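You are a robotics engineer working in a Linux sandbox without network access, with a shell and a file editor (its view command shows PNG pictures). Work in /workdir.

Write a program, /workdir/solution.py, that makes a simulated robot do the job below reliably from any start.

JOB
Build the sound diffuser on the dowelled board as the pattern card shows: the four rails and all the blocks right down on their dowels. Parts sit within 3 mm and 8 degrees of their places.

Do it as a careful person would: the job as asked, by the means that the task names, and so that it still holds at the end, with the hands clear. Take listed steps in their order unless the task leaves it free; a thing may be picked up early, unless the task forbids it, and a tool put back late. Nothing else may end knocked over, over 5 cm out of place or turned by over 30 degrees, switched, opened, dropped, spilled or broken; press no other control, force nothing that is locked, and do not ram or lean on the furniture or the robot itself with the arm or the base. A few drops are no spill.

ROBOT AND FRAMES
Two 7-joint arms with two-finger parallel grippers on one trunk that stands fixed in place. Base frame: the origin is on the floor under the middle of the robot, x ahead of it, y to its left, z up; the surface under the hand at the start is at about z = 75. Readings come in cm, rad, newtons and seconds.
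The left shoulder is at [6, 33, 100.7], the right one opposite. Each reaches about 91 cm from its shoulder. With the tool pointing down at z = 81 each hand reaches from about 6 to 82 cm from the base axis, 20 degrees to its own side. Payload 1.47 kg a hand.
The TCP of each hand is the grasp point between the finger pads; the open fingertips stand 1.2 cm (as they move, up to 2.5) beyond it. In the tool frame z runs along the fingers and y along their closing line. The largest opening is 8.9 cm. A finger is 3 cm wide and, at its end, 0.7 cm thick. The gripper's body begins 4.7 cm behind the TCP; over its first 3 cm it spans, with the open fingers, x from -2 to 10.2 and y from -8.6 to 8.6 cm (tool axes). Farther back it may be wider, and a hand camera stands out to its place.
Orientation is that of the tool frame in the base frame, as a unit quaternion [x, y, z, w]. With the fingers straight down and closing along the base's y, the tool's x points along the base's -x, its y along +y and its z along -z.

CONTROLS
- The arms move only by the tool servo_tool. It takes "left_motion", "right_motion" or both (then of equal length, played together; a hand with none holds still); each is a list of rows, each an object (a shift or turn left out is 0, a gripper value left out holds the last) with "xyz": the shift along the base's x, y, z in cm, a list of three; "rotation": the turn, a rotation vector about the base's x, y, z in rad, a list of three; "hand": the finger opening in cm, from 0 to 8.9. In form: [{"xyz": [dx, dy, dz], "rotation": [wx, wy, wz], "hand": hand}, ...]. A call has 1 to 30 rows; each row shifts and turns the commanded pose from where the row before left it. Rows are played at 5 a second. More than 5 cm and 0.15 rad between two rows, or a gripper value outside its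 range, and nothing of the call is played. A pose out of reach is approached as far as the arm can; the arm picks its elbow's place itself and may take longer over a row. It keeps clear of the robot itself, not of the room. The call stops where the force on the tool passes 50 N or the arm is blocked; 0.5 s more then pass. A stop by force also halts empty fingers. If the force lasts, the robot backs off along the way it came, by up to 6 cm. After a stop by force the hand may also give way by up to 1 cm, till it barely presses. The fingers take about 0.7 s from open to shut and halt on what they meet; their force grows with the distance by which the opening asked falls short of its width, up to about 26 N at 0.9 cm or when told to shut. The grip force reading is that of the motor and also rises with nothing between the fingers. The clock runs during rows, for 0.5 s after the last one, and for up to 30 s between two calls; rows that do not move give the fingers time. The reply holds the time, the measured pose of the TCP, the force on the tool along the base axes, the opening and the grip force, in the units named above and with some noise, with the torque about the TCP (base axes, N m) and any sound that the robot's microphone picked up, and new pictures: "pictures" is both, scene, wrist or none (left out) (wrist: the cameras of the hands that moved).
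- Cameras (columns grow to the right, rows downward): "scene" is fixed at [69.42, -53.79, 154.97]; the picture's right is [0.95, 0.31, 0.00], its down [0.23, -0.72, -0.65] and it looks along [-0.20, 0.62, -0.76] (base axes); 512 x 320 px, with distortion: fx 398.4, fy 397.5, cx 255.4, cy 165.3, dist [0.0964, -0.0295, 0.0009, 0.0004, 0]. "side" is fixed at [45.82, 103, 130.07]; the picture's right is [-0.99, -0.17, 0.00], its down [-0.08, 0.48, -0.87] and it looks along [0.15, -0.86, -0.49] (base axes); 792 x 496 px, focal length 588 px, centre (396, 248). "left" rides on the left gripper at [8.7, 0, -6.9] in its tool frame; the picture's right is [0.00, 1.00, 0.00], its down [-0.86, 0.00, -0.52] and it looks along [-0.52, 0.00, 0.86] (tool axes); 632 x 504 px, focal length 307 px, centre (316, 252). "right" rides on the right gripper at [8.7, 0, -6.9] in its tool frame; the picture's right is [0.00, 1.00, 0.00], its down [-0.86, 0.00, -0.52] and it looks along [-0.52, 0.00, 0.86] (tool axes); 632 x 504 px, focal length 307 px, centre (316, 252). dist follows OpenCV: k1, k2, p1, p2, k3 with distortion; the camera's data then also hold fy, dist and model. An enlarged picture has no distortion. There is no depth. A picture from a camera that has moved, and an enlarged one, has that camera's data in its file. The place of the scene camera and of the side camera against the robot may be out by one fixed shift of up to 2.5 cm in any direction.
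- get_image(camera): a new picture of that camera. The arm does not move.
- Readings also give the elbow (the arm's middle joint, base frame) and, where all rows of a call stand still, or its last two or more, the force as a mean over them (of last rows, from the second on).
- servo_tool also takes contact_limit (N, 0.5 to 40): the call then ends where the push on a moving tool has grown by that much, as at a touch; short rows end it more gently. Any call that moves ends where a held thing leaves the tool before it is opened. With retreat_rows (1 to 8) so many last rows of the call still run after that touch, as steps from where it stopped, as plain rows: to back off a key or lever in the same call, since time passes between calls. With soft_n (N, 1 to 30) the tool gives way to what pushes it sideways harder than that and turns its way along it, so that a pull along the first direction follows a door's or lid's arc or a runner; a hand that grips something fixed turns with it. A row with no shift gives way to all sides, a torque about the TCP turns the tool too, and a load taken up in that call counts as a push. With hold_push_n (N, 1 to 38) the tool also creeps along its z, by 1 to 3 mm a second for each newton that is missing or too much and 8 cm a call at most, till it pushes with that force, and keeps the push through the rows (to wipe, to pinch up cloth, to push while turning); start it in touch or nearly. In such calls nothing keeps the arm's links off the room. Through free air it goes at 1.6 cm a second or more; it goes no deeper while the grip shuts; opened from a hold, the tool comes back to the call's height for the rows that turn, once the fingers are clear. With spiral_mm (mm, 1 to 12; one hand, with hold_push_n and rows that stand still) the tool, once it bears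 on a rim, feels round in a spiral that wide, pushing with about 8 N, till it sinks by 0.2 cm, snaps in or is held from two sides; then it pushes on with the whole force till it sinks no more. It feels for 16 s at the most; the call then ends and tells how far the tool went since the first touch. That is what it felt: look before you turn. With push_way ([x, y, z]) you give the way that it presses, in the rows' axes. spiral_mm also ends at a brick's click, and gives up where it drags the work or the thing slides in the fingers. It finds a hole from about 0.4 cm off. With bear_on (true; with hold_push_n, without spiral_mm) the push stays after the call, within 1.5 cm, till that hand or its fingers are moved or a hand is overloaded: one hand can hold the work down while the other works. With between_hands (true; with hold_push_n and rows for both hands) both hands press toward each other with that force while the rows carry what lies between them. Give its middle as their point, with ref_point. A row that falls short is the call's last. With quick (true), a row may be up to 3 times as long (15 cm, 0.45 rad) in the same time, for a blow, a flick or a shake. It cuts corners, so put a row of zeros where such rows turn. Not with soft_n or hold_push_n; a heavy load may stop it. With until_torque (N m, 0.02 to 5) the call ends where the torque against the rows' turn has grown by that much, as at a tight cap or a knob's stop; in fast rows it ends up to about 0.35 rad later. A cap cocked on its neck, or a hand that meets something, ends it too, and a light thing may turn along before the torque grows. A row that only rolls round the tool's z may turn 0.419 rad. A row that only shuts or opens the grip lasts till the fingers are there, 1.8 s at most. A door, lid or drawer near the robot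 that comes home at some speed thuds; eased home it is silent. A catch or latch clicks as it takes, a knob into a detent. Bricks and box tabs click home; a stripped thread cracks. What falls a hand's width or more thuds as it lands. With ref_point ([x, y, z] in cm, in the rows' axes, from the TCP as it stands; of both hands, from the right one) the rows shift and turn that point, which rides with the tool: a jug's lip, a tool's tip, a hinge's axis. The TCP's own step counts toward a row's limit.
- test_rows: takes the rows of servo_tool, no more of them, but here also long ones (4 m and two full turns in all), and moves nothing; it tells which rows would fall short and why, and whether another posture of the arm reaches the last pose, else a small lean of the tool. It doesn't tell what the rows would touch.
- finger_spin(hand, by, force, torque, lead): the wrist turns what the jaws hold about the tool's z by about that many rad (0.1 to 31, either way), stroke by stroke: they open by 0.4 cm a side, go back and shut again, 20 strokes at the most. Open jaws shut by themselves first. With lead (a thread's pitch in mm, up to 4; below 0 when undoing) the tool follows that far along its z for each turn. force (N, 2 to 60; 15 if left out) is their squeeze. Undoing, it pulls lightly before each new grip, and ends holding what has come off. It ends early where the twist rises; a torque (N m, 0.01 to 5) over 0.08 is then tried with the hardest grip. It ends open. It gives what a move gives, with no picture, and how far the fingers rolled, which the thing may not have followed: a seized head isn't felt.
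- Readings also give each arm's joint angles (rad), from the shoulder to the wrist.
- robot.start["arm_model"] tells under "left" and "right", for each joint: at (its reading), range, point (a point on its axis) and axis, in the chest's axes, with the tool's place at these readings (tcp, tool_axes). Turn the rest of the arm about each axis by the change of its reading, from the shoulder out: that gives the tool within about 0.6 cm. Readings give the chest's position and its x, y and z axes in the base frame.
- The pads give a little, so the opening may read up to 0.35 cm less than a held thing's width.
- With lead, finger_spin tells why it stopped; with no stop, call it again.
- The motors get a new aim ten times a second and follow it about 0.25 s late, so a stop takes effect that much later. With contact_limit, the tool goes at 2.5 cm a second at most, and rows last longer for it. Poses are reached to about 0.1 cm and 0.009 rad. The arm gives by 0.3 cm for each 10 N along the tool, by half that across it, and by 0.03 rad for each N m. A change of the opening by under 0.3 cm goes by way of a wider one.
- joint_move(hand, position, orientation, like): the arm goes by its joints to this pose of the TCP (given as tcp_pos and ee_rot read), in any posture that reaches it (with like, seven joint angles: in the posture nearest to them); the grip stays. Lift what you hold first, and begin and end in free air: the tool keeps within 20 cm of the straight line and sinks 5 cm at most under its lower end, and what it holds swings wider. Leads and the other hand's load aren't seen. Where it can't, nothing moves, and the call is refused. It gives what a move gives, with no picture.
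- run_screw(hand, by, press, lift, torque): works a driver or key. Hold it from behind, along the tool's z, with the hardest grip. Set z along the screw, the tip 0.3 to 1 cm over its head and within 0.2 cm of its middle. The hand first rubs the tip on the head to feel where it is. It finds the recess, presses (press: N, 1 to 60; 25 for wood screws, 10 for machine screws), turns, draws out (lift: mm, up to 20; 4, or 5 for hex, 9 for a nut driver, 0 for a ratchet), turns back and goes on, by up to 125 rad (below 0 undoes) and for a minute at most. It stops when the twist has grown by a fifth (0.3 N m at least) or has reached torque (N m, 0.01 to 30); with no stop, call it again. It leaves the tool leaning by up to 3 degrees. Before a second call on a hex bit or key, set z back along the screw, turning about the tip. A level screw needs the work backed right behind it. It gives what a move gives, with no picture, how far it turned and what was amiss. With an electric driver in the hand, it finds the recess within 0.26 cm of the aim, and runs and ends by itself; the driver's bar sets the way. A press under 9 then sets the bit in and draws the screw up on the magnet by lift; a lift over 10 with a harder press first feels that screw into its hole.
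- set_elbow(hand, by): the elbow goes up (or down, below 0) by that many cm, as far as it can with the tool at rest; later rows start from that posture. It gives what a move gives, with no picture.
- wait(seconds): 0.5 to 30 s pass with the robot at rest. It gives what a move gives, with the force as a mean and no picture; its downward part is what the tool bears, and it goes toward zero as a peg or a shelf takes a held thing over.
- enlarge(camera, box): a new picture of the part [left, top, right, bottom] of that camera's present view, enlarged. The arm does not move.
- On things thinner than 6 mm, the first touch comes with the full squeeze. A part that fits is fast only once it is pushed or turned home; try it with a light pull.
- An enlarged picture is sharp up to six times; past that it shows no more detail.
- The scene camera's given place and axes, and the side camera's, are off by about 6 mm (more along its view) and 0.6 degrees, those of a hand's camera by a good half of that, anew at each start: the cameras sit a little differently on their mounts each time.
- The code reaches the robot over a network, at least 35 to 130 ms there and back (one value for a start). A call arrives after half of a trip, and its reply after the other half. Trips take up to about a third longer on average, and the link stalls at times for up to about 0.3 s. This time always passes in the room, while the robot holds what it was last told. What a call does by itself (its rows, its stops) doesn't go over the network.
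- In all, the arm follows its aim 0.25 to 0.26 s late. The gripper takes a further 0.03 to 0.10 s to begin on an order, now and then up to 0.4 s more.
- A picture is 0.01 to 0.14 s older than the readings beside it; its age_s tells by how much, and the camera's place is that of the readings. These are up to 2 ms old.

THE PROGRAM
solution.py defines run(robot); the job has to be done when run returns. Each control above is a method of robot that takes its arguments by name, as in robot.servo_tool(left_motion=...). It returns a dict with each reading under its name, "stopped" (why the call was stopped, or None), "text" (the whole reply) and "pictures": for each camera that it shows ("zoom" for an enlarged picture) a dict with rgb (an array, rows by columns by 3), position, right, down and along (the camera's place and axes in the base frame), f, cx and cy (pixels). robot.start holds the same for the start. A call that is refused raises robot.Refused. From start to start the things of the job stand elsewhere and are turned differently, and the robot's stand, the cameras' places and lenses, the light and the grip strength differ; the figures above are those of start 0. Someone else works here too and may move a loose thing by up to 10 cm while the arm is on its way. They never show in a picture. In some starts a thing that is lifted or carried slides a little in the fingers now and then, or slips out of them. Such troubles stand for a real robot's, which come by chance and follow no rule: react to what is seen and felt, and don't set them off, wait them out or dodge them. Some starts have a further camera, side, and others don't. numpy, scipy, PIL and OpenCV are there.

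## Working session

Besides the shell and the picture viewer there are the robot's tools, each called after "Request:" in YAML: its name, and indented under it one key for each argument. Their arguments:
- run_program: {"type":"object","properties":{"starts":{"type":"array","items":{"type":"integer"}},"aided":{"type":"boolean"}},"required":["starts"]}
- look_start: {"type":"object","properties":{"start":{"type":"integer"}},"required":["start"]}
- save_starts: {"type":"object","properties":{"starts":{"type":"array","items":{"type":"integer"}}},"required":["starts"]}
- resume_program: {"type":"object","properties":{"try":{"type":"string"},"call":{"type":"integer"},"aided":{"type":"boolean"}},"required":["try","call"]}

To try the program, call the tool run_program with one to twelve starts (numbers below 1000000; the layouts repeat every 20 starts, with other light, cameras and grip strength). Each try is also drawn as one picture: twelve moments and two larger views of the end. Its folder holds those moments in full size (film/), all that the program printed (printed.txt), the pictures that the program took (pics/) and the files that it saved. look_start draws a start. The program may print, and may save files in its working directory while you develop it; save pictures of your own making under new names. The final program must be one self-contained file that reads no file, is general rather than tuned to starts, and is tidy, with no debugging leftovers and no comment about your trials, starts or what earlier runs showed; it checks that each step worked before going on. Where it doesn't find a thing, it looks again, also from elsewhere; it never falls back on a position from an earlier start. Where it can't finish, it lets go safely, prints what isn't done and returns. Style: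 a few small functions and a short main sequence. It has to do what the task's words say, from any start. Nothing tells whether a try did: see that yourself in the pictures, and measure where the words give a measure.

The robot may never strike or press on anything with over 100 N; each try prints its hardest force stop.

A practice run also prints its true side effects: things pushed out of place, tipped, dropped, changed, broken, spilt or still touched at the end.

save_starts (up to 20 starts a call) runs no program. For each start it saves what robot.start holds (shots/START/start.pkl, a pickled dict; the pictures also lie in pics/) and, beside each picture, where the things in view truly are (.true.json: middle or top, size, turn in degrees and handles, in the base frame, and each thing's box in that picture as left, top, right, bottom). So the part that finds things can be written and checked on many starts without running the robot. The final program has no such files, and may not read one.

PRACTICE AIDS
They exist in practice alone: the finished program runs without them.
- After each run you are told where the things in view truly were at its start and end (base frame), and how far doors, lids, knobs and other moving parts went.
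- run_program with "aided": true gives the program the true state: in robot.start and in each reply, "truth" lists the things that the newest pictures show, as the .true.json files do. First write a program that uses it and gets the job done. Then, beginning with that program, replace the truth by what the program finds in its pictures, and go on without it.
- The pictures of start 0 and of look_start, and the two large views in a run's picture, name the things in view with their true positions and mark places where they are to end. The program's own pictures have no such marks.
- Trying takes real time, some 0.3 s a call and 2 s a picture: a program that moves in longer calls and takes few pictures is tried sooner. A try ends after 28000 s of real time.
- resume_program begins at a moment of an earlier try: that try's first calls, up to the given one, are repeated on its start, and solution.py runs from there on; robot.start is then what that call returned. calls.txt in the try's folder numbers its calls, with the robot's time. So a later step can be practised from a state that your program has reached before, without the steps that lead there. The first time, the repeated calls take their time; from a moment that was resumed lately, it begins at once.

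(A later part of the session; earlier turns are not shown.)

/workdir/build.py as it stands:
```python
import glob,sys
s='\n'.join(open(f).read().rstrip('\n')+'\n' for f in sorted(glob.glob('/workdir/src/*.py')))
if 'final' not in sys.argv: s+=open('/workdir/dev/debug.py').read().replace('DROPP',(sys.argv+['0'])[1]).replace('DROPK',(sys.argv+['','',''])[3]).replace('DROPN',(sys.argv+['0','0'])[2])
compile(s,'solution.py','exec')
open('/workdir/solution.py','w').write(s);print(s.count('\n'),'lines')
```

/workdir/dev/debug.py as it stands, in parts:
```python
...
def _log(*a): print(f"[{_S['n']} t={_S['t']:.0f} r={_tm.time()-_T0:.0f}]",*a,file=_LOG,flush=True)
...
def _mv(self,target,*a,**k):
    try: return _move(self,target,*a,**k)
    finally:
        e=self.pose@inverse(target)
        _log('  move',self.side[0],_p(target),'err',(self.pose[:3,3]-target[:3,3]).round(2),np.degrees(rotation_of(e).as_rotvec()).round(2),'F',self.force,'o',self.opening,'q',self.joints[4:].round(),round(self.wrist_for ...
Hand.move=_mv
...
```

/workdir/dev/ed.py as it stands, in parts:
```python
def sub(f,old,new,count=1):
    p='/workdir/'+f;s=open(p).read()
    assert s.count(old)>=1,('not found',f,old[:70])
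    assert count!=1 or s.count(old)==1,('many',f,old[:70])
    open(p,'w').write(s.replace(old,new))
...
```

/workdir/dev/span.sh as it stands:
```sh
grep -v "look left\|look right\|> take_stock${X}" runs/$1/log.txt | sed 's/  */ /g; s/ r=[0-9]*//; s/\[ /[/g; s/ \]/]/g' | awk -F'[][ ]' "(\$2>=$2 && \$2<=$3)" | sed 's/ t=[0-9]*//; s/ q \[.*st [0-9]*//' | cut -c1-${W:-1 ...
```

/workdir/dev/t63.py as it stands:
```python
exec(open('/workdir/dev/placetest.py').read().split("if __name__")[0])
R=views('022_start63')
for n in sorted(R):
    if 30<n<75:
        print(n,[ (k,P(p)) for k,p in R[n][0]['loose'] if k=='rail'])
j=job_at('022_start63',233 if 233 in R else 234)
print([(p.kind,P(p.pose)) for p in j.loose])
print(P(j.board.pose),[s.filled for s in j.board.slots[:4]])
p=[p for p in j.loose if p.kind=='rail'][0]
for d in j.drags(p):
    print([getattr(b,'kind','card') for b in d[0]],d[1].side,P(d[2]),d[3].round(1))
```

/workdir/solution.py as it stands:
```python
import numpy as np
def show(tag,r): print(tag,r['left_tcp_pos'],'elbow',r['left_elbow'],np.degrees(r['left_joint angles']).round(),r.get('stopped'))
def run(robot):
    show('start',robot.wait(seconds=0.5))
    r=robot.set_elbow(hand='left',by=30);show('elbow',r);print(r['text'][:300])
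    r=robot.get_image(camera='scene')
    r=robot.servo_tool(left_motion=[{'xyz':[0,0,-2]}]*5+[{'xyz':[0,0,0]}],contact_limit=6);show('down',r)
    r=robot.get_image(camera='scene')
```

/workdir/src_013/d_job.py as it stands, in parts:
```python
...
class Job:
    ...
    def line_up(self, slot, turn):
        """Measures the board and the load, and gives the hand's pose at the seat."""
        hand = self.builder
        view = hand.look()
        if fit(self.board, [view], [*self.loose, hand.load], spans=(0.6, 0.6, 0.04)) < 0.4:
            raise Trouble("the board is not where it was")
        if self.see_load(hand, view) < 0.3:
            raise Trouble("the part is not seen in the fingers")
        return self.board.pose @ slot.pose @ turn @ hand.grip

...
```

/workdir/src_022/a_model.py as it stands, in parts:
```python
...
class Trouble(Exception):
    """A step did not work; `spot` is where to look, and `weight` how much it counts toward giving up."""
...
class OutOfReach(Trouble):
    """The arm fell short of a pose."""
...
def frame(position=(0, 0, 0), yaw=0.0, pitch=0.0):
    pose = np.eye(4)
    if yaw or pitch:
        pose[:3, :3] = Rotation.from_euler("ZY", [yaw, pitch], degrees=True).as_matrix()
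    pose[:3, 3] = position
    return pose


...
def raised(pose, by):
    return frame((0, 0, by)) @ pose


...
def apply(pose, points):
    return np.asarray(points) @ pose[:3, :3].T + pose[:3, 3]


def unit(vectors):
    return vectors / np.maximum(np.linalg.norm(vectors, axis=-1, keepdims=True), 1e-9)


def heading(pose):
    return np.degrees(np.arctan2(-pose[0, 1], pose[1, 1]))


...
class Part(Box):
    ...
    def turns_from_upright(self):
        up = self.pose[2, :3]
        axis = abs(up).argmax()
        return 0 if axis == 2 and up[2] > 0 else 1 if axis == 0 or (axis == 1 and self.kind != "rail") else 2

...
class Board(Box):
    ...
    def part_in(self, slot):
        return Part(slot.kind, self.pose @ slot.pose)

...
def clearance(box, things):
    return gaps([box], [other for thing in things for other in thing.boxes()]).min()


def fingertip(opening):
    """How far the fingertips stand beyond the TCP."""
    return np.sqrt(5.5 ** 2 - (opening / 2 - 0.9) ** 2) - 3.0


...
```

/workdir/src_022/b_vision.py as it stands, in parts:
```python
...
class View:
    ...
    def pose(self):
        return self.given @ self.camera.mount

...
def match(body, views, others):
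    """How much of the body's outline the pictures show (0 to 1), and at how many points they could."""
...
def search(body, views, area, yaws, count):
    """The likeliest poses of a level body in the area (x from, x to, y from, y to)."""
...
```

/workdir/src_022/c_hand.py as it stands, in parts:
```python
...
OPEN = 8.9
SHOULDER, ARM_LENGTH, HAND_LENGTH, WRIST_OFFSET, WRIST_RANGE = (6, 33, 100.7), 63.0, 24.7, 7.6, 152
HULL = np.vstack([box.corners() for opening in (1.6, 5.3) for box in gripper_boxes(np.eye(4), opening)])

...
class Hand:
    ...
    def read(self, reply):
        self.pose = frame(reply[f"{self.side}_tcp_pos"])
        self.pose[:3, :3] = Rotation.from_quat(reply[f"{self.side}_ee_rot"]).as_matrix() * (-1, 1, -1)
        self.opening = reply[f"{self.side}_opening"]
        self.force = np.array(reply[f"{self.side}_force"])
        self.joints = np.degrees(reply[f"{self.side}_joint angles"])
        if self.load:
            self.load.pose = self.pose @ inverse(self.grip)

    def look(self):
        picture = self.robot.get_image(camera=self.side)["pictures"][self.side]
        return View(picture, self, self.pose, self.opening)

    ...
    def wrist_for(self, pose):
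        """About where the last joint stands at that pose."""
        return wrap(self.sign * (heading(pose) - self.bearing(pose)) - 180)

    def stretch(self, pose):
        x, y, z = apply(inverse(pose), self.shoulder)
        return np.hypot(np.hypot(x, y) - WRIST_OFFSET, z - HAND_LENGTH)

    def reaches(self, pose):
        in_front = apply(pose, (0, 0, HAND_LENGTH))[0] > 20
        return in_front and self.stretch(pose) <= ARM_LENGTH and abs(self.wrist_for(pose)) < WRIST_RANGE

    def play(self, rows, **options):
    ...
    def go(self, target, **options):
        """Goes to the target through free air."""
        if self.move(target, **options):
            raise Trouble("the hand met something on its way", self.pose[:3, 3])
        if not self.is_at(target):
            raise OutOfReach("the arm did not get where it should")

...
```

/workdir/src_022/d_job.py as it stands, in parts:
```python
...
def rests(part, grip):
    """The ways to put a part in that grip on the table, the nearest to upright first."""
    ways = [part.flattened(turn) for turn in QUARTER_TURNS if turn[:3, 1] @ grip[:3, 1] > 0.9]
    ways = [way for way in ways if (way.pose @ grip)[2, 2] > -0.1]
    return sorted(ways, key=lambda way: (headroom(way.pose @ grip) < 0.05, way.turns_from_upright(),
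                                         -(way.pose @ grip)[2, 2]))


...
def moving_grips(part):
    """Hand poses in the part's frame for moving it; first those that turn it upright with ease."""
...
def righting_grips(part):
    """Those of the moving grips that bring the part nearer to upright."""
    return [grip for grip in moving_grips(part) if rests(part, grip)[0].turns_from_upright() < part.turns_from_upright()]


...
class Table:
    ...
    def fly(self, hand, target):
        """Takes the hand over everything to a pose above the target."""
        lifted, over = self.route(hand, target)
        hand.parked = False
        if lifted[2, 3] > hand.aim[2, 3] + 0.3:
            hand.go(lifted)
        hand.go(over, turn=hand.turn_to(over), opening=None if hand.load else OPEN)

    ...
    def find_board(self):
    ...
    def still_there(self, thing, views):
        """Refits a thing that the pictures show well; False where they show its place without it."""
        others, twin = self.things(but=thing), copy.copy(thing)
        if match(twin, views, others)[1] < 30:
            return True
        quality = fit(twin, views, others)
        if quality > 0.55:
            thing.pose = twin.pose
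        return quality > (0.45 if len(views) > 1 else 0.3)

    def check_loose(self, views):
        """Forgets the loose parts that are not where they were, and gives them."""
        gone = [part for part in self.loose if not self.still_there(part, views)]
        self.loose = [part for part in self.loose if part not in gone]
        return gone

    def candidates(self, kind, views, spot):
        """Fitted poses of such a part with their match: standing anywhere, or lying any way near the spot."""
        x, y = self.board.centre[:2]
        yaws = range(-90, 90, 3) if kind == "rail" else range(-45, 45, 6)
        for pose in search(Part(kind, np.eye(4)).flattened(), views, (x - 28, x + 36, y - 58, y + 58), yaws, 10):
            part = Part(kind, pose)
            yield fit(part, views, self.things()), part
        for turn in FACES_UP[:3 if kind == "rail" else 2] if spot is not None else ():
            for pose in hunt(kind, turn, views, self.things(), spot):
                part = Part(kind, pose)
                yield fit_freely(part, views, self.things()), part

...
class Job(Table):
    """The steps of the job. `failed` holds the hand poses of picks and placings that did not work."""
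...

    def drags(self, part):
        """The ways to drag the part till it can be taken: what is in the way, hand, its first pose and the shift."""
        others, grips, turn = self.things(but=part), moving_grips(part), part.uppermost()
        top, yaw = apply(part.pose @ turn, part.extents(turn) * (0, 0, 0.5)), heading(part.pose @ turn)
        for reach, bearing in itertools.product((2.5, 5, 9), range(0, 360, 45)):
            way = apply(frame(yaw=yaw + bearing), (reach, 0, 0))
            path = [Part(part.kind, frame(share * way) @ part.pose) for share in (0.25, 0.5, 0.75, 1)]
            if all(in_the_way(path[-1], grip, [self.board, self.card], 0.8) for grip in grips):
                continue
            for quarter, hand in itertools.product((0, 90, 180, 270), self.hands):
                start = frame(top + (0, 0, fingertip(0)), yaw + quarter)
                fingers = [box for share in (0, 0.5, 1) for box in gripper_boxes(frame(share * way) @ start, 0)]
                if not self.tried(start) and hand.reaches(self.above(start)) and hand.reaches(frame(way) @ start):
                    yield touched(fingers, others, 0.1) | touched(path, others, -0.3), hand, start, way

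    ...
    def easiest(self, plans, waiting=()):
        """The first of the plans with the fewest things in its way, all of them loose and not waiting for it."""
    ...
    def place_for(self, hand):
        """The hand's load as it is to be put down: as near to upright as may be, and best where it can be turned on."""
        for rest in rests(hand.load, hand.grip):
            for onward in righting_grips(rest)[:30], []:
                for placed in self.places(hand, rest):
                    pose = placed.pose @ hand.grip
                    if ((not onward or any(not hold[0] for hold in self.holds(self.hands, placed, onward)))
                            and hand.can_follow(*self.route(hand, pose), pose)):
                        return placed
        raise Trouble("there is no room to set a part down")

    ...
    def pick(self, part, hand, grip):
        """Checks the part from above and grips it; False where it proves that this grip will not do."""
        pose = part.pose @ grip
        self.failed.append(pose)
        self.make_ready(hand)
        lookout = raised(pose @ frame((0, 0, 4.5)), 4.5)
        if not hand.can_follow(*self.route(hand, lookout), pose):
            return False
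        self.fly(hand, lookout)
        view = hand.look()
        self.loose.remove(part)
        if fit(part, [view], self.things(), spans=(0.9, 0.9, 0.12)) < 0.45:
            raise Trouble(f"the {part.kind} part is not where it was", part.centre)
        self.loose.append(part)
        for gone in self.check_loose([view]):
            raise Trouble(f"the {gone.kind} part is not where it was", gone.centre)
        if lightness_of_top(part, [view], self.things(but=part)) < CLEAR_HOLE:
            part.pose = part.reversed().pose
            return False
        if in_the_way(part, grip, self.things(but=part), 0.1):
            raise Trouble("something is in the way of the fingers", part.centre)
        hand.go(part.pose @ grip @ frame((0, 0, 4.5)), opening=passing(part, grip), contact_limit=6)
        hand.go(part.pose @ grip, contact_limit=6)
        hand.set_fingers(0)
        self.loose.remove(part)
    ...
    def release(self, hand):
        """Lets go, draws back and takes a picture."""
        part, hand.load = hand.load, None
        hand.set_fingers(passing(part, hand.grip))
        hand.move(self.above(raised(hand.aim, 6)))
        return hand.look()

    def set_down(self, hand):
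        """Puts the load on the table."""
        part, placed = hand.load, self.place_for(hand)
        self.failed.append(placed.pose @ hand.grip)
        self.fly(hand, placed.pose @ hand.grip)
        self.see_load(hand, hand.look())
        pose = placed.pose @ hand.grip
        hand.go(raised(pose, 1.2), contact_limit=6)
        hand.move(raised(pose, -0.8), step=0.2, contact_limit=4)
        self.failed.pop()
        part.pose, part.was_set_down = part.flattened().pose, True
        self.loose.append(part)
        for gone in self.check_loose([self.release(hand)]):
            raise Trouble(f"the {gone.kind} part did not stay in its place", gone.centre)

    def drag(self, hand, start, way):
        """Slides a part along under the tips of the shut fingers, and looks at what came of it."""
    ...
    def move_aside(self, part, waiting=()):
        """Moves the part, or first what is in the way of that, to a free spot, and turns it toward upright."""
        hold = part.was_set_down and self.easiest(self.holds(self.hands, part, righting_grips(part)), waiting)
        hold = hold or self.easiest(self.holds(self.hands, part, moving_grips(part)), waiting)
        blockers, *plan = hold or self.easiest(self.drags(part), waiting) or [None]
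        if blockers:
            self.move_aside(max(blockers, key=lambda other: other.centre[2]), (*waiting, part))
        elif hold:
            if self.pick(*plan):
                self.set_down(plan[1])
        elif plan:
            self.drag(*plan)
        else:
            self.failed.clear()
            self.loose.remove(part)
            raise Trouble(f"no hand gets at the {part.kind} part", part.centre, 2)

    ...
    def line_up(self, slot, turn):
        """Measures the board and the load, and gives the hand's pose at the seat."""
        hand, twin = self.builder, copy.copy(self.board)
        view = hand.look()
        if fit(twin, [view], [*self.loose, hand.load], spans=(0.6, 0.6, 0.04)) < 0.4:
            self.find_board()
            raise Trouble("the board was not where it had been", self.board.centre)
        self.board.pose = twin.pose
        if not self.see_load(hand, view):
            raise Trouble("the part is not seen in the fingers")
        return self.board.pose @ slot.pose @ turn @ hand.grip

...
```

```bash
cd /workdir && cat > /tmp/e.py <<'EOF'
exec(open('/workdir/dev/ed.py').read())
J='/workdir/src/d_job.py';H='/workdir/src/c_hand.py'
sub(J,'''    return [grip for grip in moving_grips(part) if rests(part, grip)[0].turns_from_upright() < part.turns_from_upright()]
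''','''    turns = part.turns_from_upright()
    return [grip for grip in moving_grips(part) if rests(part, grip)[0].turns_from_upright() < turns]
''')
sub(J,"return quality > (0.45 if len(views) > 1 else 0.3)","return quality > (0.6 if len(views) > 1 else 0.3)")
sub(J,'''    def candidates(self, kind, views, spot):''','''    def check_table(self, view):
        """Makes sure that the picture shows the board and the loose parts where they were."""
        quality, points = match(self.board, [view], self.loose)
        if quality < 0.12 and points > 100:
            self.find_board()
            raise Trouble("the board is not where it was", self.board.centre)
        for gone in self.check_loose([view]):
            raise Trouble(f"the {gone.kind} part is not where it was", gone.centre)

    def candidates(self, kind, views, spot):''')
sub(J,'''        for gone in self.check_loose([view]):
            raise Trouble(f"the {gone.kind} part is not where it was", gone.centre)
        if lightness''','''        self.check_table(view)
        if lightness''')
sub(J,'''        for gone in self.check_loose([self.release(hand)]):
            raise Trouble(f"the {gone.kind} part did not stay in its place", gone.centre)
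''','''        self.check_table(self.release(hand))
''')
sub(J,'"the board was not where it had been"','"the board is not where it was"')
sub(J,'''            for quarter, hand in itertools.product((0, 90, 180, 270), self.hands):
                start = frame(top + (0, 0, fingertip(0)), yaw + quarter)
''','''            for aside, quarter, hand in itertools.product((0, 0.55, -0.55), (0, 90, 180, 270), self.hands):
                start = frame(top, yaw + quarter) @ frame((0, aside, fingertip(0)))
''')
sub(J,'''        self.fly(hand, lookout)
        view = hand.look()
''','''        self.fly(hand, lookout)
        hand.check_elbow(pose)
        view = hand.look()
''')
sub(J,'''        pose = placed.pose @ hand.grip
        hand.go(raised(pose, 1.2), contact_limit=6)
''','''        pose = placed.pose @ hand.grip
        hand.check_elbow(pose)
        hand.go(raised(pose, 1.2), contact_limit=6)
''')
sub(H,'''SHOULDER, ARM_LENGTH, HAND_LENGTH, WRIST_OFFSET, WRIST_RANGE = (6, 33, 100.7), 63.0, 24.7, 7.6, 152
''','''SHOULDER, HAND_LENGTH, WRIST_OFFSET, WRIST_RANGE = (6, 33, 100.7), 24.7, 7.6, 152
ARM_LENGTH, ARM_FOLDED, LOWEST_ELBOW = 63.0, 27.0, 96.0
''')
sub(H,'''        self.joints = np.degrees(reply[f"{self.side}_joint angles"])
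''','''        self.joints, self.elbow = np.degrees(reply[f"{self.side}_joint angles"]), reply[f"{self.side}_elbow"]
''')
sub(H,'''        in_front = apply(pose, (0, 0, HAND_LENGTH))[0] > 20
        return in_front and self.stretch(pose) <= ARM_LENGTH and abs(self.wrist_for(pose)) < WRIST_RANGE
''','''        """Whether the arm gets there with the wrist in front, and without folding up behind a level hand."""
        in_front, least = apply(pose, (0, 0, HAND_LENGTH))[0] > 20, ARM_FOLDED if pose[2, 2] < 0.4 else 0
        return in_front and least <= self.stretch(pose) <= ARM_LENGTH and abs(self.wrist_for(pose)) < WRIST_RANGE

    def check_elbow(self, target):
        """Makes sure that the elbow stays clear of the table while the hand comes down to the target."""
        if self.elbow[2] - (self.pose - target)[2, 3] < LOWEST_ELBOW:
            raise OutOfReach("the elbow would come too low")
''')
EOF
python3 /tmp/e.py; python3 dev/t63.py | tail -75 | grep -v "'board'" ; cat dev/ed.py
```

```text
32 []
36 [('rail', '[56.8 37.8 76.3] [-0.  0.  0.]'), ('rail', '[56.8 42.5 76.3] [5. 0. 0.]'), ('rail', '[62.8  9.3 76.3] [3. 0. 0.]'), ('rail', '[59.4  4.  76.3] [3. 0. 0.]')]
42 [('rail', '[56.8 37.8 76.3] [-0.  0.  0.]'), ('rail', '[56.8 42.5 76.3] [5. 0. 0.]'), ('rail', '[59.4  4.  76.3] [3. 0. 0.]')]
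44 [('rail', '[56.8 37.8 76.3] [-0.  0.  0.]'), ('rail', '[56.8 42.5 76.3] [5. 0. 0.]'), ('rail', '[59.4  4.  76.3] [3. 0. 0.]')]
52 [('rail', '[56.8 37.8 76.3] [-0.  0.  0.]'), ('rail', '[56.8 42.5 76.3] [5. 0. 0.]'), ('rail', '[59.4  4.  76.3] [3. 0. 0.]')]
55 [('rail', '[56.8 37.8 76.3] [-0.  0.  0.]'), ('rail', '[56.8 42.5 76.3] [5. 0. 0.]'), ('rail', '[59.4  4.  76.3] [3. 0. 0.]')]
64 [('rail', '[56.8 37.8 76.3] [-0.  0.  0.]'), ('rail', '[59.4  4.  76.3] [3. 0. 0.]')]
66 [('rail', '[56.8 37.8 76.3] [-0.  0.  0.]'), ('rail', '[59.4  4.  76.3] [3. 0. 0.]')]
68 [('rail', '[56.8 37.8 76.3] [-0.  0.  0.]'), ('rail', '[59.4  4.  76.3] [3. 0. 0.]')]
70 [('rail', '[56.8 37.8 76.3] [-0.  0.  0.]'), ('rail', '[59.4  4.  76.3] [3. 0. 0.]')]
72 [('rail', '[56.8 37.8 76.3] [-0.  0.  0.]'), ('rail', '[59.4  4.  76.3] [3. 0. 0.]')]
[('orange', '[53.7 -3.  78.8] [-5.  0.  0.]'), ('orange', '[50.1 58.1 78.8] [30.  0.  0.]'), ('orange', '[39.6 37.  78.8] [5. 0. 0.]'), ('brown', '[72.4 -2.8 81.2] [29.  0.  0.]'), ('teal', '[58.5 56.  80. ] [8. 0. 0.]'), ('cream', '[41.8 45.3 77.5] [24.  0.  0.]'), ('cream', '[41.2 55.7 77.5] [19.  0.  0.]'), ('cream', '[ 43.5 -13.3  77.5] [12.  0.  0.]'), ('orange', '[ 51.4 -12.5  78.8] [27.  0.  0.]'), ('brown', '[71.  45.6 81.2] [-3.  0.  0.]'), ('cream', '[42.5 -0.1 77.5] [25.  0.  0.]'), ('teal', '[64.5 49.5 80. ] [11.  0.  0.]'), ('brown', '[79.2 -7.7 81.2] [-1.  0.  0.]'), ('teal', '[ 59.9 -10.4  80. ] [-42.   0.   0.]'), ('brown', '[67.5 58.2 81.2] [32.  0.  0.]'), ('rail', '[57.  35.9 76.3] [2. 0. 0.]'), ('teal', '[45.9  8.1 80. ] [-0.  0.  0.]')]
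[54.8 24.7 75.9] [2. 0. 0.] [True, np.True_, np.True_, False]
def sub(f,old,new,count=1):
    p='/workdir/'+f;s=open(p).read()
    assert s.count(old)>=1,('not found',f,old[:70])
    assert count!=1 or s.count(old)==1,('many',f,old[:70])
    open(p,'w').write(s.replace(old,new))
def between(f,a,b,new):
    p='/workdir/'+f;s=open(p).read()
    i=s.index(a);j=s.index(b,i+1) if b else len(s)
    open(p,'w').write(s[:i]+new+s[j:])Traceback (most recent call last):
  File "/tmp/e.py", line 3, in <module>
    sub(J,'''    return [grip for grip in moving_grips(part) if rests(part, grip)[0].turns_from_upright() < part.turns_from_upright()]
    ~~~^^^^^^^^^^^^^^^^^^^^^^^^^^^^^^^^^^^^^^^^^^^^^^^^^^^^^^^^^^^^^^^^^^^^^^^^^^^^^^^^^^^^^^^^^^^^^^^^^^^^^^^^^^^^^^^^^^^^^^^^^^^^^^^
    ''','''    turns = part.turns_from_upright()
    ^^^^^^^^^^^^^^^^^^^^^^^^^^^^^^^^^^^^^^^^^^^^
        return [grip for grip in moving_grips(part) if rests(part, grip)[0].turns_from_upright() < turns]
        ^^^^^^^^^^^^^^^^^^^^^^^^^^^^^^^^^^^^^^^^^^^^^^^^^^^^^^^^^^^^^^^^^^^^^^^^^^^^^^^^^^^^^^^^^^^^^^^^^
    ''')
    ^^^^
  File "<string>", line 2, in sub
FileNotFoundError: [Errno 2] No such file or directory: '/workdir//workdir/src/d_job.py'
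```

```bash
cd /workdir && sed -i "s#'/workdir/src/#'src/#g" /tmp/e.py && python3 /tmp/e.py; python3 dev/t63.py | grep "left\|right" | grep -v "'board'"
```

```text
[] left [57.  36.5 80. ] [-178.    0.    0.] [-0.1  2.5  0. ]
['card'] left [57.  36.5 80. ] [-178.    0.    0.] [3.4 3.7 0. ]
[] left [57.  36.5 80. ] [-178.    0.    0.] [-0.2  5.   0. ]
[] left [57.  36.5 80. ] [-178.    0.    0.] [-3.7  3.4  0. ]
['orange'] left [57.  36.5 80. ] [-178.    0.    0.] [-9.  -0.4  0. ]
['teal', 'card', 'brown'] left [57.  36.5 80. ] [-178.    0.    0.] [6.1 6.6 0. ]
[] left [57.  36.5 80. ] [-178.    0.    0.] [-0.4  9.   0. ]
[] left [57.  36.5 80. ] [-178.    0.    0.] [-6.6  6.1  0. ]
```

```bash
cd /workdir && cat > /tmp/e.py <<'EOF'
exec(open('/workdir/dev/ed.py').read())
sub('src/c_hand.py',"if self.elbow[2] - (self.pose - target)[2, 3] < LOWEST_ELBOW:","if self.elbow[2] - (self.pose - target)[2, 3] / 2 < LOWEST_ELBOW:")
sub('dev/debug.py',"k.get('contact_limit',''))","k.get('contact_limit',''),'el',round(self.elbow[2]))")
EOF
python3 /tmp/e.py; python3 build.py
```

```text
1625 lines
```

Request:
resume_program:
  try: "022_start63"
  call: 234

```text
start 63: the program ran to its end; ended at 2213 s after 714 calls; force stops 0; side effects: none; picture: runs/024_start63/film.png
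truly, at the start (base frame, cm): dowelled board middle [54.9, 24.7, 76.7], turned -88.0 degrees; edge rail middle [56.9, 42.4, 76.3], turned 5.0 degrees; edge rail middle [56.8, 37.8, 76.3], turned 0.0 degrees; edge rail middle [62.9, 9.2, 76.3], turned 3.0 degrees; edge rail middle [59.4, 3.9, 76.3], turned 3.0 degrees; short diffuser block middle [41.2, 55.8, 77.5], turned -71.0 degrees; short diffuser block middle [41.8, 45.3, 77.5], turned -64.0 degrees; short diffuser block middle [42.5, 0.0, 77.5], turned -65.0 degrees; short diffuser block middle [43.5, -13.4, 77.5], turned -78.0 degrees; middle diffuser block middle [50.2, 58.2, 78.8], turned -59.0 degrees; middle diffuser block middle [39.7, 36.9, 78.8], turned -87.0 degrees; middle diffuser block middle [53.8, -3.2, 78.8], turned -95.0 degrees; middle diffuser block middle [51.5, -12.5, 78.8], turned -62.0 degrees; long diffuser block middle [58.4, 56.0, 80.0], turned -82.0 degrees; long diffuser block middle [64.5, 49.5, 80.0], turned -79.0 degrees; long diffuser block middle [60.6, -3.9, 80.0], turned -92.0 degrees
truly, at the end (base frame, cm): dowelled board middle [54.8, 24.7, 76.7], turned -87.0 degrees; edge rail middle [45.4, 23.3, 78.1], turned -87.0 degrees; edge rail middle [56.1, 15.2, 78.1], turned -177.0 degrees; edge rail middle [53.5, 34.1, 78.1], turned 3.0 degrees; edge rail middle [64.3, 25.9, 78.1], turned -87.0 degrees; short diffuser block middle [48.7, 17.9, 79.3], turned 3.0 degrees; short diffuser block middle [57.1, 22.6, 79.3], turned 94.0 degrees; short diffuser block middle [52.3, 31.0, 79.3], turned 3.0 degrees; short diffuser block middle [48.3, 26.5, 79.3], turned 93.0 degrees; middle diffuser block middle [52.8, 22.4, 80.5], turned 3.0 degrees; middle diffuser block middle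 [56.8, 26.9, 80.5], turned 3.0 degrees; middle diffuser block middle [48.0, 30.8, 80.5], turned 3.0 degrees; middle diffuser block middle [61.6, 18.6, 80.5], turned -177.0 degrees; long diffuser block middle [48.5, 22.2, 81.8], turned -87.0 degrees; long diffuser block middle [53.0, 18.1, 81.8], turned -177.0 degrees; long diffuser block middle [61.2, 27.1, 81.8], turned 3.0 degrees
the elbow would come too low
The diffuser is built.
```

```bash
cd /workdir; X='\|STOP' bash dev/span.sh 024_start63 0 260 | grep -v "load \| move [lr]\|fit \|lower" | cut -c1-150; python3 - <<'EOF'
import re,numpy as np
E=[]
for l in open('/workdir/runs/024_start63/log.txt'):
    m=re.search(r'move ([lr]) \[(.*?)\] \[(.*?)\].* st (\d+) (\d*) el (\d+)',l)
    if m: E.append((int(m[6]),l[:5],m[2],m[3],m[4]))
for e in sorted(E)[:25]: print(*e)
EOF
```

```text
[0] > find_board 
[9] > calibrate left (View, View, View, View) 
[9] < calibrate [-0.01 0. 1.04] [-0.1 0.3 -0.1] board [54.86 24.72 75.9] [2.7 0. 0.]
[9] > find_pattern 
[11] < find_pattern rrrrctcotobcbcotobtb
[28] > calibrate right (View, View, View, View) 
[28] < calibrate [0.23 0.2 -0.12] [-0.2 -0.5 0.2] board [54.86 24.72 75.9] [2.7 0. 0.]
[28] < take_stock [4, 0, 0, 0, 0]
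[28] > recover () 
[28] > look_around [56.8 24.21 77.88] 
[39] cands rail ['0.93[53.6 34.1 78.][-0.01 0.01 1.]', '0.93[53.6 34.1 78.][-0.01 0.01 1.]', '0.93[53.6 34.1 78.][-0.01 0.01 1.]']
[39] < take_stock rail[57. 41.4 75.8][0. 1. 0.] rail[57. 38.3 75.5][0.05 0.97 0.26][1, 0, 0, 0, 0]
[39] > look_around [54.11 51.6 76.32] 
[49] cands rail ['0.95[57. 41.4 75.8][0. 1. 0.]', '0.93[56.9 38.2 75.8][0. 1. 0.]', '0.93[56.9 38.2 75.8][0. 1. 0.]']
[49] < take_stock rail[57. 41.4 75.8][0. 1. 0.] rail[56.9 38.2 75.8][0. 1. 0.][1, 0, 0, 0, 0]
[49] > look_around [55.08 -5.19 76.41] 
[60] cands rail ['0.62[45.5 23.2 76.3][0. 0. 1.]', '0.52[65.8 12.6 75.6][0.21 0.98 0.03]', '0.47[70.1 34.5 76.3][0. 0. 1.]']
[60] < take_stock rail[57. 41.2 75.8][0. 1. 0.] rail[56.9 38.2 75.8][0. 1. 0.][1, 0, 0, 0, 0]
[60] > look_around [72.27 44.08 77.32] 
[71] cands rail ['0.97[57.1 41.4 75.8][0. 1. 0.]', '0.89[56.9 38.1 75.8][0. 1. 0.]', '0.89[64.3 26.9 79.4][0. -0.02 1.]']
[71] < take_stock rail[57.1 41.4 75.8][0. 1. 0.] rail[56.9 38.1 75.8][0. 1. 0.] rail[64.3 26.9 79.4][0. -0.02 1.][0, 0, 0, 0, 0]
[71] > move_aside rail@[57.06 41.36 75.8] [-7.7 0. 90.] 
[71] > move_aside rail@[56.93 38.13 75.8] [-4.5 0. 90.] (rail@[57.06 41.36 75.8] [-7.7 0. 90.]) 
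[71] > move_aside orange@[39.74 36.81 78.75] [3.5 0. 0.] (rail@[57.06 41.36 75.8] [-7.7 0. 90.], rail@[56.93 38.13 75.8] [-4.5 0. 90.]) 
[71] > pick orange@[39.74 36.81 78.75] [3.5 0. 0.] left [0. 0. 2.95] [180. 0. 0.] 
[77] > set_down left 
[78] place orange@[51.91 5.13 78.75] [2.7 0. 0.] hand [52.02 5.13 81.76] [-177.3 0.2 0.]
[86] > move_aside rail@[57.06 41.36 75.8] [-7.7 0. 90.] 
[86] > move_aside rail@[56.93 38.13 75.8] [-4.5 0. 90.] (rail@[57.06 41.36 75.8] [-7.7 0. 90.]) 
[86] > drag left [56.93 38.13 79.03] [85.5 0. 0.] [-8.97 0.71 0.] 
[92] > look_around [47.96 38.85 92.14] 
[102] cands rail ['0.86[48.8 38.7 75.8][0. 1. 0.]', '0.86[48.8 38.7 75.8][0. 1. 0.]', '0.85[57. 41.5 76.1][-0. 0.96 -0.27]']
[102] < take_stock rail[57. 41.4 75.8][0. 1. 0.] rail[64.3 27. 79.4][0. -0.02 1.] rail[48.8 38.7 75.8][0. 1. 0.][0, 0, 0, 0, 0]
[102] > move_aside rail@[57.01 41.36 75.8] [-7.9 0. 90.] 
[102] > move_aside teal@[64.37 49.56 80.] [12. 0. 0.] (rail@[57.01 41.36 75.8] [-7.9 0. 90.]) 
[102] > pick teal@[64.37 49.56 80.] [12. 0. 0.] left [0. 0. 4.2] [180. 0. 0.] 
[108] > set_down left 
[109] place teal@[62.41 6.68 80.] [11.1 0. 0.] hand [62.37 6.67 84.17] [-168.9 -0.1 0.]
[117] > move_aside rail@[57.09 41.4 75.8] [-8. 0. 90.] 
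[117] > pick rail@[57.09 41.4 75.8] [-8. 0. 90.] left [3.95 2. 0.] [180. 0. 90.] 
[123] > set_down left 
[124] place rail@[48.91 45.68 84.4] [37. -90. 0.] hand [47.8 47.16 88.34] [127. 89.8 -0.]
[132] > move_aside rail@[64.28 26.69 79.39] [-87.1 -0.2 -1.1] 
[132] > pick rail@[64.28 26.69 79.39] [-87.1 -0.2 -1.1] left [-3.64 0. 1.16] [0. 15. 0.] 
[133] > untangle 
[134] < untangle [84. -48. -50. 118. -35. 96. 40.]
[140] > set_down left 
[141] place rail@[39.91 9.68 76.3] [3.3 0. 0.] hand [36.21 9.47 77.52] [3.3 15.1 -0.]
[150] > move_aside rail@[48.72 38.8 75.8] [-4.4 0. 90.] 
[150] > move_aside rail@[48.86 45.71 84.4] [36.8 -90. 0.] (rail@[48.72 38.8 75.8] [-4.4 0. 90.]) 
[150] > pick rail@[48.86 45.71 84.4] [36.8 -90. 0.] right [7.4 0. 1.9] [180. 0. 0.] 
[153] !!! TROUBLE the elbow would come too low
[153] > recover () 
[153] > move_aside rail@[48.72 38.8 75.8] [-4.4 0. 90.] 
[153] > move_aside rail@[48.86 45.71 84.4] [36.8 -90. 0.] (rail@[48.72 38.8 75.8] [-4.4 0. 90.]) 
[153] > pick rail@[48.86 45.71 84.4] [36.8 -90. 0.] left [6.1 0. 0.] [90. 0. 90.] 
[154] > untangle 
[155] < untangle [19. -23. -11. 121. -4. 82. 9.]
[162] > set_down left 
[163] place rail@[60.91 47.18 84.4] [36.8 -90. 0.] hand [60.88 47.22 90.56] [126.8 0.1 -0.]
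[171] > move_aside rail@[48.88 38.74 75.8] [-4.3 0. 90.] 
[171] > move_aside cream@[41.86 45.31 77.5] [27.4 0. 0.] (rail@[48.88 38.74 75.8] [-4.3 0. 90.]) 
[171] > pick cream@[41.86 45.31 77.5] [27.4 0. 0.] left [0. 0. 1.7] [180. 0. 0.] 
[177] > set_down left 
[178] place cream@[51.91 47.18 77.5] [25.5 0. 0.] hand [51.99 47.22 79.15] [-154.5 -0. -0.]
[186] > move_aside rail@[48.89 38.81 75.8] [-4.4 0. 90.] 
[186] > pick rail@[48.89 38.81 75.8] [-4.4 0. 90.] left [-7.9 2. 0.] [180. 0. 90.] 
[192] > set_down left 
[193] place rail@[42.91 47.18 84.4] [-139.4 90. 0.] hand [44.23 45.65 92.18] [-49.4 -90. -180.]
[201] > move_aside rail@[60.96 47.22 84.4] [36.7 -90. 0.] 
[201] > pick rail@[60.96 47.22 84.4] [36.7 -90. 0.] left [2.71 0. 1.86] [180. -15. 0.] 
[207] > set_down left 
[208] place rail@[39.91 36.68 76.3] [-144.3 0. 0.] hand [37.58 35.01 78.12] [35.7 -14.8 -0.]
[216] > move_aside rail@[42.78 47.12 84.4] [-138.9 90. 0.] 
[216] > pick rail@[42.78 47.12 84.4] [-138.9 90. 0.] right [-2.71 0. 1.86] [0. -15. 0.] 
[223] > set_down right 
[224] place rail@[41.41 -6.82 76.3] [-4.5 0. 0.] hand [38.72 -6.61 78.1] [-4.5 -14.7 0.]
[232] > pick rail@[40.01 9.81 76.3] [3.8 0. 0.] left [0. 0. 1.8] [0. 0. 0.] 
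[239] > seat slot rail [9.5 0.8] [0. 0. 0.] [0. 0. 0.] 
[252] seated rail 0.93 dz -0.19
[252] > pick rail@[40.02 36.61 76.3] [-144.5 0. 0.] left [0. 0. 1.8] [0. 0. 0.] 
[258] > seat slot rail [-9.5 -0.8] [0. 0. 0.] [0. 0. 0.] 
97 [222  41.49 45.8  87.11 -139.5   75.     0.  62
98 [153   43.73  41.88 104.8  -143.2   90.     0.  59
100 [221  38.19 42.98 88.28 -139.5   75.     0.  58
101 [154   43.88  41.79 110.82 -143.2   90.     0.  59
102 [225  41.49 45.85 95.52 -139.5   75.     0.  61
106 [212  37.51 34.96 79.27  35.4 -14.7   0.7 19
106 [213  37.51 34.96 77.27  35.4 -14.7   0.7 19
106 [29 t  28. -50. 108. -90.   0.   0. 38
107 [146  36.19  9.49 78.65  3.5 14.5 -0.  36
107 [147  36.19  9.49 76.65  3.5 14.5 -0.  36
107 [219   38.11  43.04 100.35 -138.9   75.     0.  58
108 [467  62.44  6.63 84.   11.2  0.   0.  55
108 [502   28.  50. 108. 90.  0.  0. 38
108 [513  57.93  5.04 85.41 70.4  0.1  1.1 58
108 [514  57.93  5.04 83.41 70.4  0.1  1.1 58
109 [151   28.  50. 108. 90.  0.  0. 38
109 [448  53.05  0.58 82.8  7.8 0.  0.  50
109 [507   60.06 -13.17  84.2  69.7  0.   0.  51
110 [466  62.44  6.63 88.5  11.2  0.   0.  56
111 [215  37.57 35.   98.65  35.4 -14.7   0.7 28
111 [217   28.  50. 108. 90.  0.  0. 38
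111 [447  53.05  0.58 87.3  7.8 0.  0.  51
111 [464  62.34  6.66 93.   12.3  0.   0.  57
111 [506   60.06 -13.17  88.7  69.7  0.   0.  52
111 [516  57.99  5.03 92.41 70.4  0.1  1.1 59
```

```bash
cd /workdir && python3 build.py && cat >> solution.py <<'EOF'

_adv=Job.advance
def _advance(self,kind):
    if kind!='rail': raise RuntimeError('rails done')
    if sum(s.filled for s in self.board.slots)==1 and not _S.get('staged'):
        _S['staged']=1
        s=[s for s in self.board.slots if s.filled][0];seated=self.board.part_in(s)
        p=min((p for p in self.loose if p.kind=='rail'),key=lambda p:np.linalg.norm(p.centre-seated.centre))
        out=unit((seated.centre-self.board.centre)*(0,1,0));gap=clearance(p,[self.board])
        top=p.centre+(0,0,1.3)+0.55*out
        _log('STAGE',gap)
        self.drag(self.builder,frame(top+(0,0,fingertip(0)),heading(p.pose)+180*(abs(heading(p.pose))<90)),-out*(gap+0.4))
        self.failed.clear()
    return _adv(self,kind)
Job.advance=_advance
EOF
```

```text
1625 lines
```

Request:
run_program:
  starts: [63]

```text
start 63: the program ran to its end; ended at 661 s after 270 calls; force stops 0; side effects: none; picture: runs/025_start63/film.png
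truly, at the start (base frame, cm): dowelled board middle [54.9, 24.7, 76.7], turned -88.0 degrees; edge rail middle [56.9, 42.4, 76.3], turned 5.0 degrees; edge rail middle [56.8, 37.8, 76.3], turned 0.0 degrees; edge rail middle [62.9, 9.2, 76.3], turned 3.0 degrees; edge rail middle [59.4, 3.9, 76.3], turned 3.0 degrees; short diffuser block middle [41.2, 55.8, 77.5], turned -71.0 degrees; short diffuser block middle [41.8, 45.3, 77.5], turned -64.0 degrees; short diffuser block middle [42.5, 0.0, 77.5], turned -65.0 degrees; short diffuser block middle [43.5, -13.4, 77.5], turned -78.0 degrees; middle diffuser block middle [50.2, 58.2, 78.8], turned -59.0 degrees; middle diffuser block middle [39.7, 36.9, 78.8], turned -87.0 degrees; middle diffuser block middle [53.8, -3.2, 78.8], turned -95.0 degrees; middle diffuser block middle [51.5, -12.5, 78.8], turned -62.0 degrees; long diffuser block middle [58.4, 56.0, 80.0], turned -82.0 degrees; long diffuser block middle [64.5, 49.5, 80.0], turned -79.0 degrees; long diffuser block middle [60.6, -3.9, 80.0], turned -92.0 degrees
truly, at the end (base frame, cm): dowelled board middle [54.9, 24.7, 76.7], turned -87.0 degrees; edge rail middle [56.1, 15.2, 78.1], turned 2.0 degrees; edge rail middle [53.7, 34.1, 78.1], turned -177.0 degrees; edge rail middle [45.5, 23.5, 78.1], turned 92.0 degrees; edge rail middle [64.3, 25.9, 78.1], turned 92.0 degrees; short diffuser block middle [41.2, 55.8, 77.5], turned -71.0 degrees; short diffuser block middle [41.8, 45.3, 77.5], turned -64.0 degrees; short diffuser block middle [42.5, 0.0, 77.5], turned -65.0 degrees; short diffuser block middle [43.5, -13.4, 77.5], turned -78.0 degrees; middle diffuser block middle [50.2, 58.2, 78.8], turned -59.0 degrees; middle diffuser block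 middle [39.7, 36.9, 78.8], turned -87.0 degrees; middle diffuser block middle [53.8, -3.2, 78.8], turned -95.0 degrees; middle diffuser block middle [51.5, -12.5, 78.8], turned -62.0 degrees; long diffuser block middle [58.4, 56.0, 80.0], turned -82.0 degrees; long diffuser block middle [64.5, 49.5, 80.0], turned -79.0 degrees; long diffuser block middle [46.0, 8.1, 80.0], turned -92.0 degrees
the hand met something on its way
Traceback (most recent call last):
  File "solution.py", line 1622, in run
    try: _run(_Robot(robot))
         ~~~~^^^^^^^^^^^^^^^
  File "solution.py", line 1504, in run
    job.build()
    ~~~~~~~~~^^
  File "solution.py", line 1478, in build
    self.advance(min(kinds, key=list(SIZES).index))
    ~~~~~~~~~~~~^^^^^^^^^^^^^^^^^^^^^^^^^^^^^^^^^^^
  File "solution.py", line 1629, in _advance
    if kind!='rail': raise RuntimeError('rails done')
                     ^^^^^^^^^^^^^^^^^^^^^^^^^^^^^^^^
RuntimeError: rails done
```

```bash
cd /workdir; X='\|STOP' bash dev/span.sh 025_start63 40 280 | grep -v "load \| move [lr]\|fit \|lower" | cut -c1-150; N=$(grep -n "met something" runs/025_start63/log.txt | head -1 | cut -d: -f1); sed -n "$((N-10)),$((N))p" runs/025_start63/log.txt | sed 's/  */ /g' | cut -c1-220
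```

```text
[52] seated rail 0.93 dz -0.08
[52] STAGE 1.5039567142399601
[52] > drag left [56.76 37.26 80.03] [179.9 0. 0.] [0. 1.9 -0.] 
[58] > look_around [56.77 39.11 92.18] 
[68] cands rail ['0.98[56.9 39.6 76.3][0. 0. 1.]', '0.97[56.9 39.6 76.3][0. 0. 1.]', '0.94[56.8 42.5 76.3][0. 0. 1.]']
[68] < take_stock [0, 0, 0, 0, 0]
[68] > move_aside teal@[60.68 -3.78 80.] [-2.3 0. 0.] 
[68] > pick teal@[60.68 -3.78 80.] [-2.3 0. 0.] right [0. 0. 4.2] [90. 0. 0.] 
[75] > set_down right 
[76] place teal@[45.86 8.2 80.] [-1.1 0. 0.] hand [45.86 8.14 84.3] [88.9 0.2 -0.]
[84] > pick rail@[59.35 3.84 76.3] [3.1 0. 0.] left [0. 0. 1.8] [0. 0. 0.] 
[90] !!! TROUBLE the hand met something on its way [59.35 3.9 79.34]
[90] > recover ([59.35 3.9 79.34]) 
[90] > look_around [59.35 3.9 79.34] 
[101] cands rail ['0.96[56.9 39.6 76.3][0. 0. 1.]', '0.92[56.9 42.4 76.3][0. 0. 1.]', '0.92[66.2 7.9 76.3][0. 0. 1.]']
[101] < take_stock [0, 0, 0, 0, 0]
[101] > pick rail@[66.24 7.93 76.3] [6.2 0. 0.] left [0. 0. 1.8] [0. 0. 0.] 
[108] > seat slot rail [9.5 0.8] [0. 0. 0.] [0. 0. 0.] 
[121] seated rail 0.94 dz -0.03
[121] > move_aside rail@[56.89 39.56 76.3] [0.9 0. 0.] 
[121] > move_aside rail@[56.87 42.44 76.3] [4.7 0. 0.] (rail@[56.89 39.56 76.3] [0.9 0. 0.]) 
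[121] > drag left [56.87 42.44 80.03] [-175.3 0. 0.] [-2.49 -0.2 0.] 
[127] > look_around [54.25 42.27 92.15] 
[137] < take_stock [0, 0, 0, 0, 0]
[137] > move_aside rail@[54.4 42.24 76.3] [5. 0. 0.] 
[137] > move_aside rail@[56.84 39.57 76.3] [1. 0. 0.] (rail@[54.4 42.24 76.3] [5. 0. 0.]) 
[137] > drag left [56.84 39.57 80.03] [-179. 0. 0.] [-2.5 -0.04 0.] 
[143] > look_around [54.25 39.45 92.22] 
[153] < take_stock [0, 0, 0, 0, 0]
[153] > move_aside rail@[54.53 39.5 76.3] [1. 0. 0.] 
[153] > move_aside rail@[54.39 42.27 76.3] [5. 0. 0.] (rail@[54.53 39.5 76.3] [1. 0. 0.]) 
[153] > drag left [54.39 42.27 80.03] [-175. 0. 0.] [-2.49 -0.22 0.] 
[159] > look_around [52.06 41.99 92.02] 
[169] < take_stock [0, 0, 0, 0, 0]
[169] > move_aside rail@[52. 42.1 76.3] [5. 0. 0.] 
[169] > move_aside rail@[54.54 39.48 76.3] [1. 0. 0.] (rail@[52. 42.1 76.3] [5. 0. 0.]) 
[169] > drag left [54.54 39.48 80.03] [-179. 0. 0.] [-2.5 -0.05 0.] 
[175] > look_around [52.13 39.5 92.07] 
[185] < take_stock [0, 0, 0, 0, 0]
[185] > move_aside rail@[52.4 39.57 76.3] [1. 0. 0.] 
[185] > move_aside rail@[51.98 42.1 76.3] [5. 0. 0.] (rail@[52.4 39.57 76.3] [1. 0. 0.]) 
[185] > drag left [51.98 42.1 80.03] [-175. 0. 0.] [-2.49 -0.22 0.] 
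[191] > look_around [49.48 42.08 92.18] 
[201] < take_stock [0, 0, 0, 0, 0]
[201] > move_aside rail@[49.65 41.91 76.3] [5.1 0. 0.] 
[201] > move_aside rail@[52.41 39.56 76.3] [1.1 0. 0.] (rail@[49.65 41.91 76.3] [5.1 0. 0.]) 
[201] > drag left [52.41 39.56 80.03] [-178.9 0. 0.] [2.5 0.05 0.] 
[207] > look_around [54.88 39.42 92.24] 
[217] < take_stock [0, 0, 0, 0, 0]
[217] > move_aside rail@[54.9 39.64 76.3] [0.9 0. 0.] 
[217] > pick rail@[54.9 39.64 76.3] [0.9 0. 0.] left [7.9 0. 1.8] [180. 0. 0.] 
[223] > set_down left 
[224] place rail@[62.34 8.2 76.3] [-134. 0. 0.] hand [56.89 2.55 78.11] [46. -0.2 0.]
[232] > pick rail@[62.41 8.19 76.3] [-133.9 0. 0.] left [0. 0. 1.8] [0. 0. 0.] 
[238] > seat slot rail [-0.8 9.5] [0. 0. 0.] [0. 0. 0.] 
[251] seated rail 0.94 dz -0.12
[251] > pick rail@[49.65 41.75 76.3] [5.2 0. 0.] left [0. 0. 1.8] [180. 0. 0.] 
[257] > seat slot rail [0.8 -9.5] [0. 0. 0.] [0. 0. 0.] 
[270] seated rail 0.94 dz -0.15
[270] Traceback (most recent call last):
[270] end
[83 t=229 r=300] move r [45.95 8. 92.4 ] [88.3 -0.3 -0.1] err [-0.1 0.06 0.04] [-0.16 0.14 -0.2 ] F [-1.2 -0.8 -0.4] o 5.34 q [-23. 66. 152.] 137 st 52 el 125
[84 t=229 r=301] look right
[84 t=229 r=301] > pick rail@[59.35 3.84 76.3 ] [3.1 0. 0. ] left [0. 0. 1.8] [0. 0. 0.] 
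[85 t=235 r=305] move r [ 28. -50. 108.] [-90. 0. 0.] err [-0.02 -0.11 0.04] [-0. 0.16 -0.16] F [ 0.3 -0.4 -0.2] o 8.87 q [ -17. 91. -108.] -128 st 38 el 125
[87 t=239 r=308] move l [59.35 3.84 92.38] [3.1 0. 0. ] err [-0.14 -0.06 0.15] [-0.11 -0.35 0.03] F [-0.5 0.3 0.3] o 8.9 q [ -2. 66. -147.] -148 st 56 el 124
[88 t=239 r=310] look left
[88 t=239 r=310] fit rail 0.99 [59.36 3.94 76.3 ] [2.9 0. 0. ] moved [0.02 0.1 0. ] [-0.2 0. 0. ]
[89 t=244 r=314] move l [59.36 3.94 82.6 ] [2.9 0. 0. ] err [-0.25 -0.01 0.12] [-0.11 -0.35 0.32] F [-0.2 0. 1.1] o 2.38 q [ -3. 53. -146.] -149 st 54 6 el 122
[90 t=247 r=315] STOP stopped in row 2 (left hand): touch
[90 t=247 r=315] move l [59.36 3.94 78.1 ] [2.9 0. 0. ] err [-0.01 -0.04 1.24] [ 0.01 -0.34 0.32] F [-0.2 -0.4 1.5] o 2.38 q [ -4. 49. -146.] -149 st 53 6 el 120
[90 t=247 r=315] !!! TROUBLE the hand met something on its way [59.35 3.9 79.34]
```

```bash
cd /workdir && cat > /tmp/e.py <<'EOF'
exec(open('/workdir/dev/ed.py').read())
J='src/d_job.py'
sub(J,'''    def drags(self, part):
        """The ways to drag the part till it can be taken: what is in the way, hand, its first pose and the shift."""
''','''    def drags(self, part, waiting):
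        """The ways to drag the part till it can be taken: what is in the way, hand, its first pose and the shift."""
''')
sub(J,"[self.board, self.card], 0.8) for grip in grips):","[self.board, self.card, *waiting], 0.8) for grip in grips):")
sub(J,"self.easiest(self.drags(part), waiting)","self.easiest(self.drags(part, waiting), waiting)")
EOF
python3 /tmp/e.py; python3 build.py && cat >> solution.py <<'EOF'

_adv=Job.advance
_seats=Job.seats
def _st(self,part,grip):
    r=_seats(self,part,grip)
    return [w for w in r if w[1].pose[1,3]>9] if not any(s.filled for s in self.board.slots) else r
Job.seats=_st
def _advance(self,kind):
    if kind!='rail': raise RuntimeError('rails done')
    if sum(s.filled for s in self.board.slots)==1 and not _S.get('staged'):
        _S['staged']=1
        s=[s for s in self.board.slots if s.filled][0];seated=self.board.part_in(s)
        p=min((p for p in self.loose if p.kind=='rail'),key=lambda p:np.linalg.norm(p.centre-seated.centre))
        out=unit((seated.centre-self.board.centre)*(0,1,0));gap=clearance(p,[self.board])
        top=p.centre+(0,0,1.3)+0.55*out
        _log('STAGE',gap)
        self.drag(self.builder,frame(top+(0,0,fingertip(0)),heading(p.pose)+180*(abs(heading(p.pose))<90)),-out*(gap+0.4))
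        self.failed.clear()
    return _adv(self,kind)
Job.advance=_advance
EOF
```

```text
1625 lines
```

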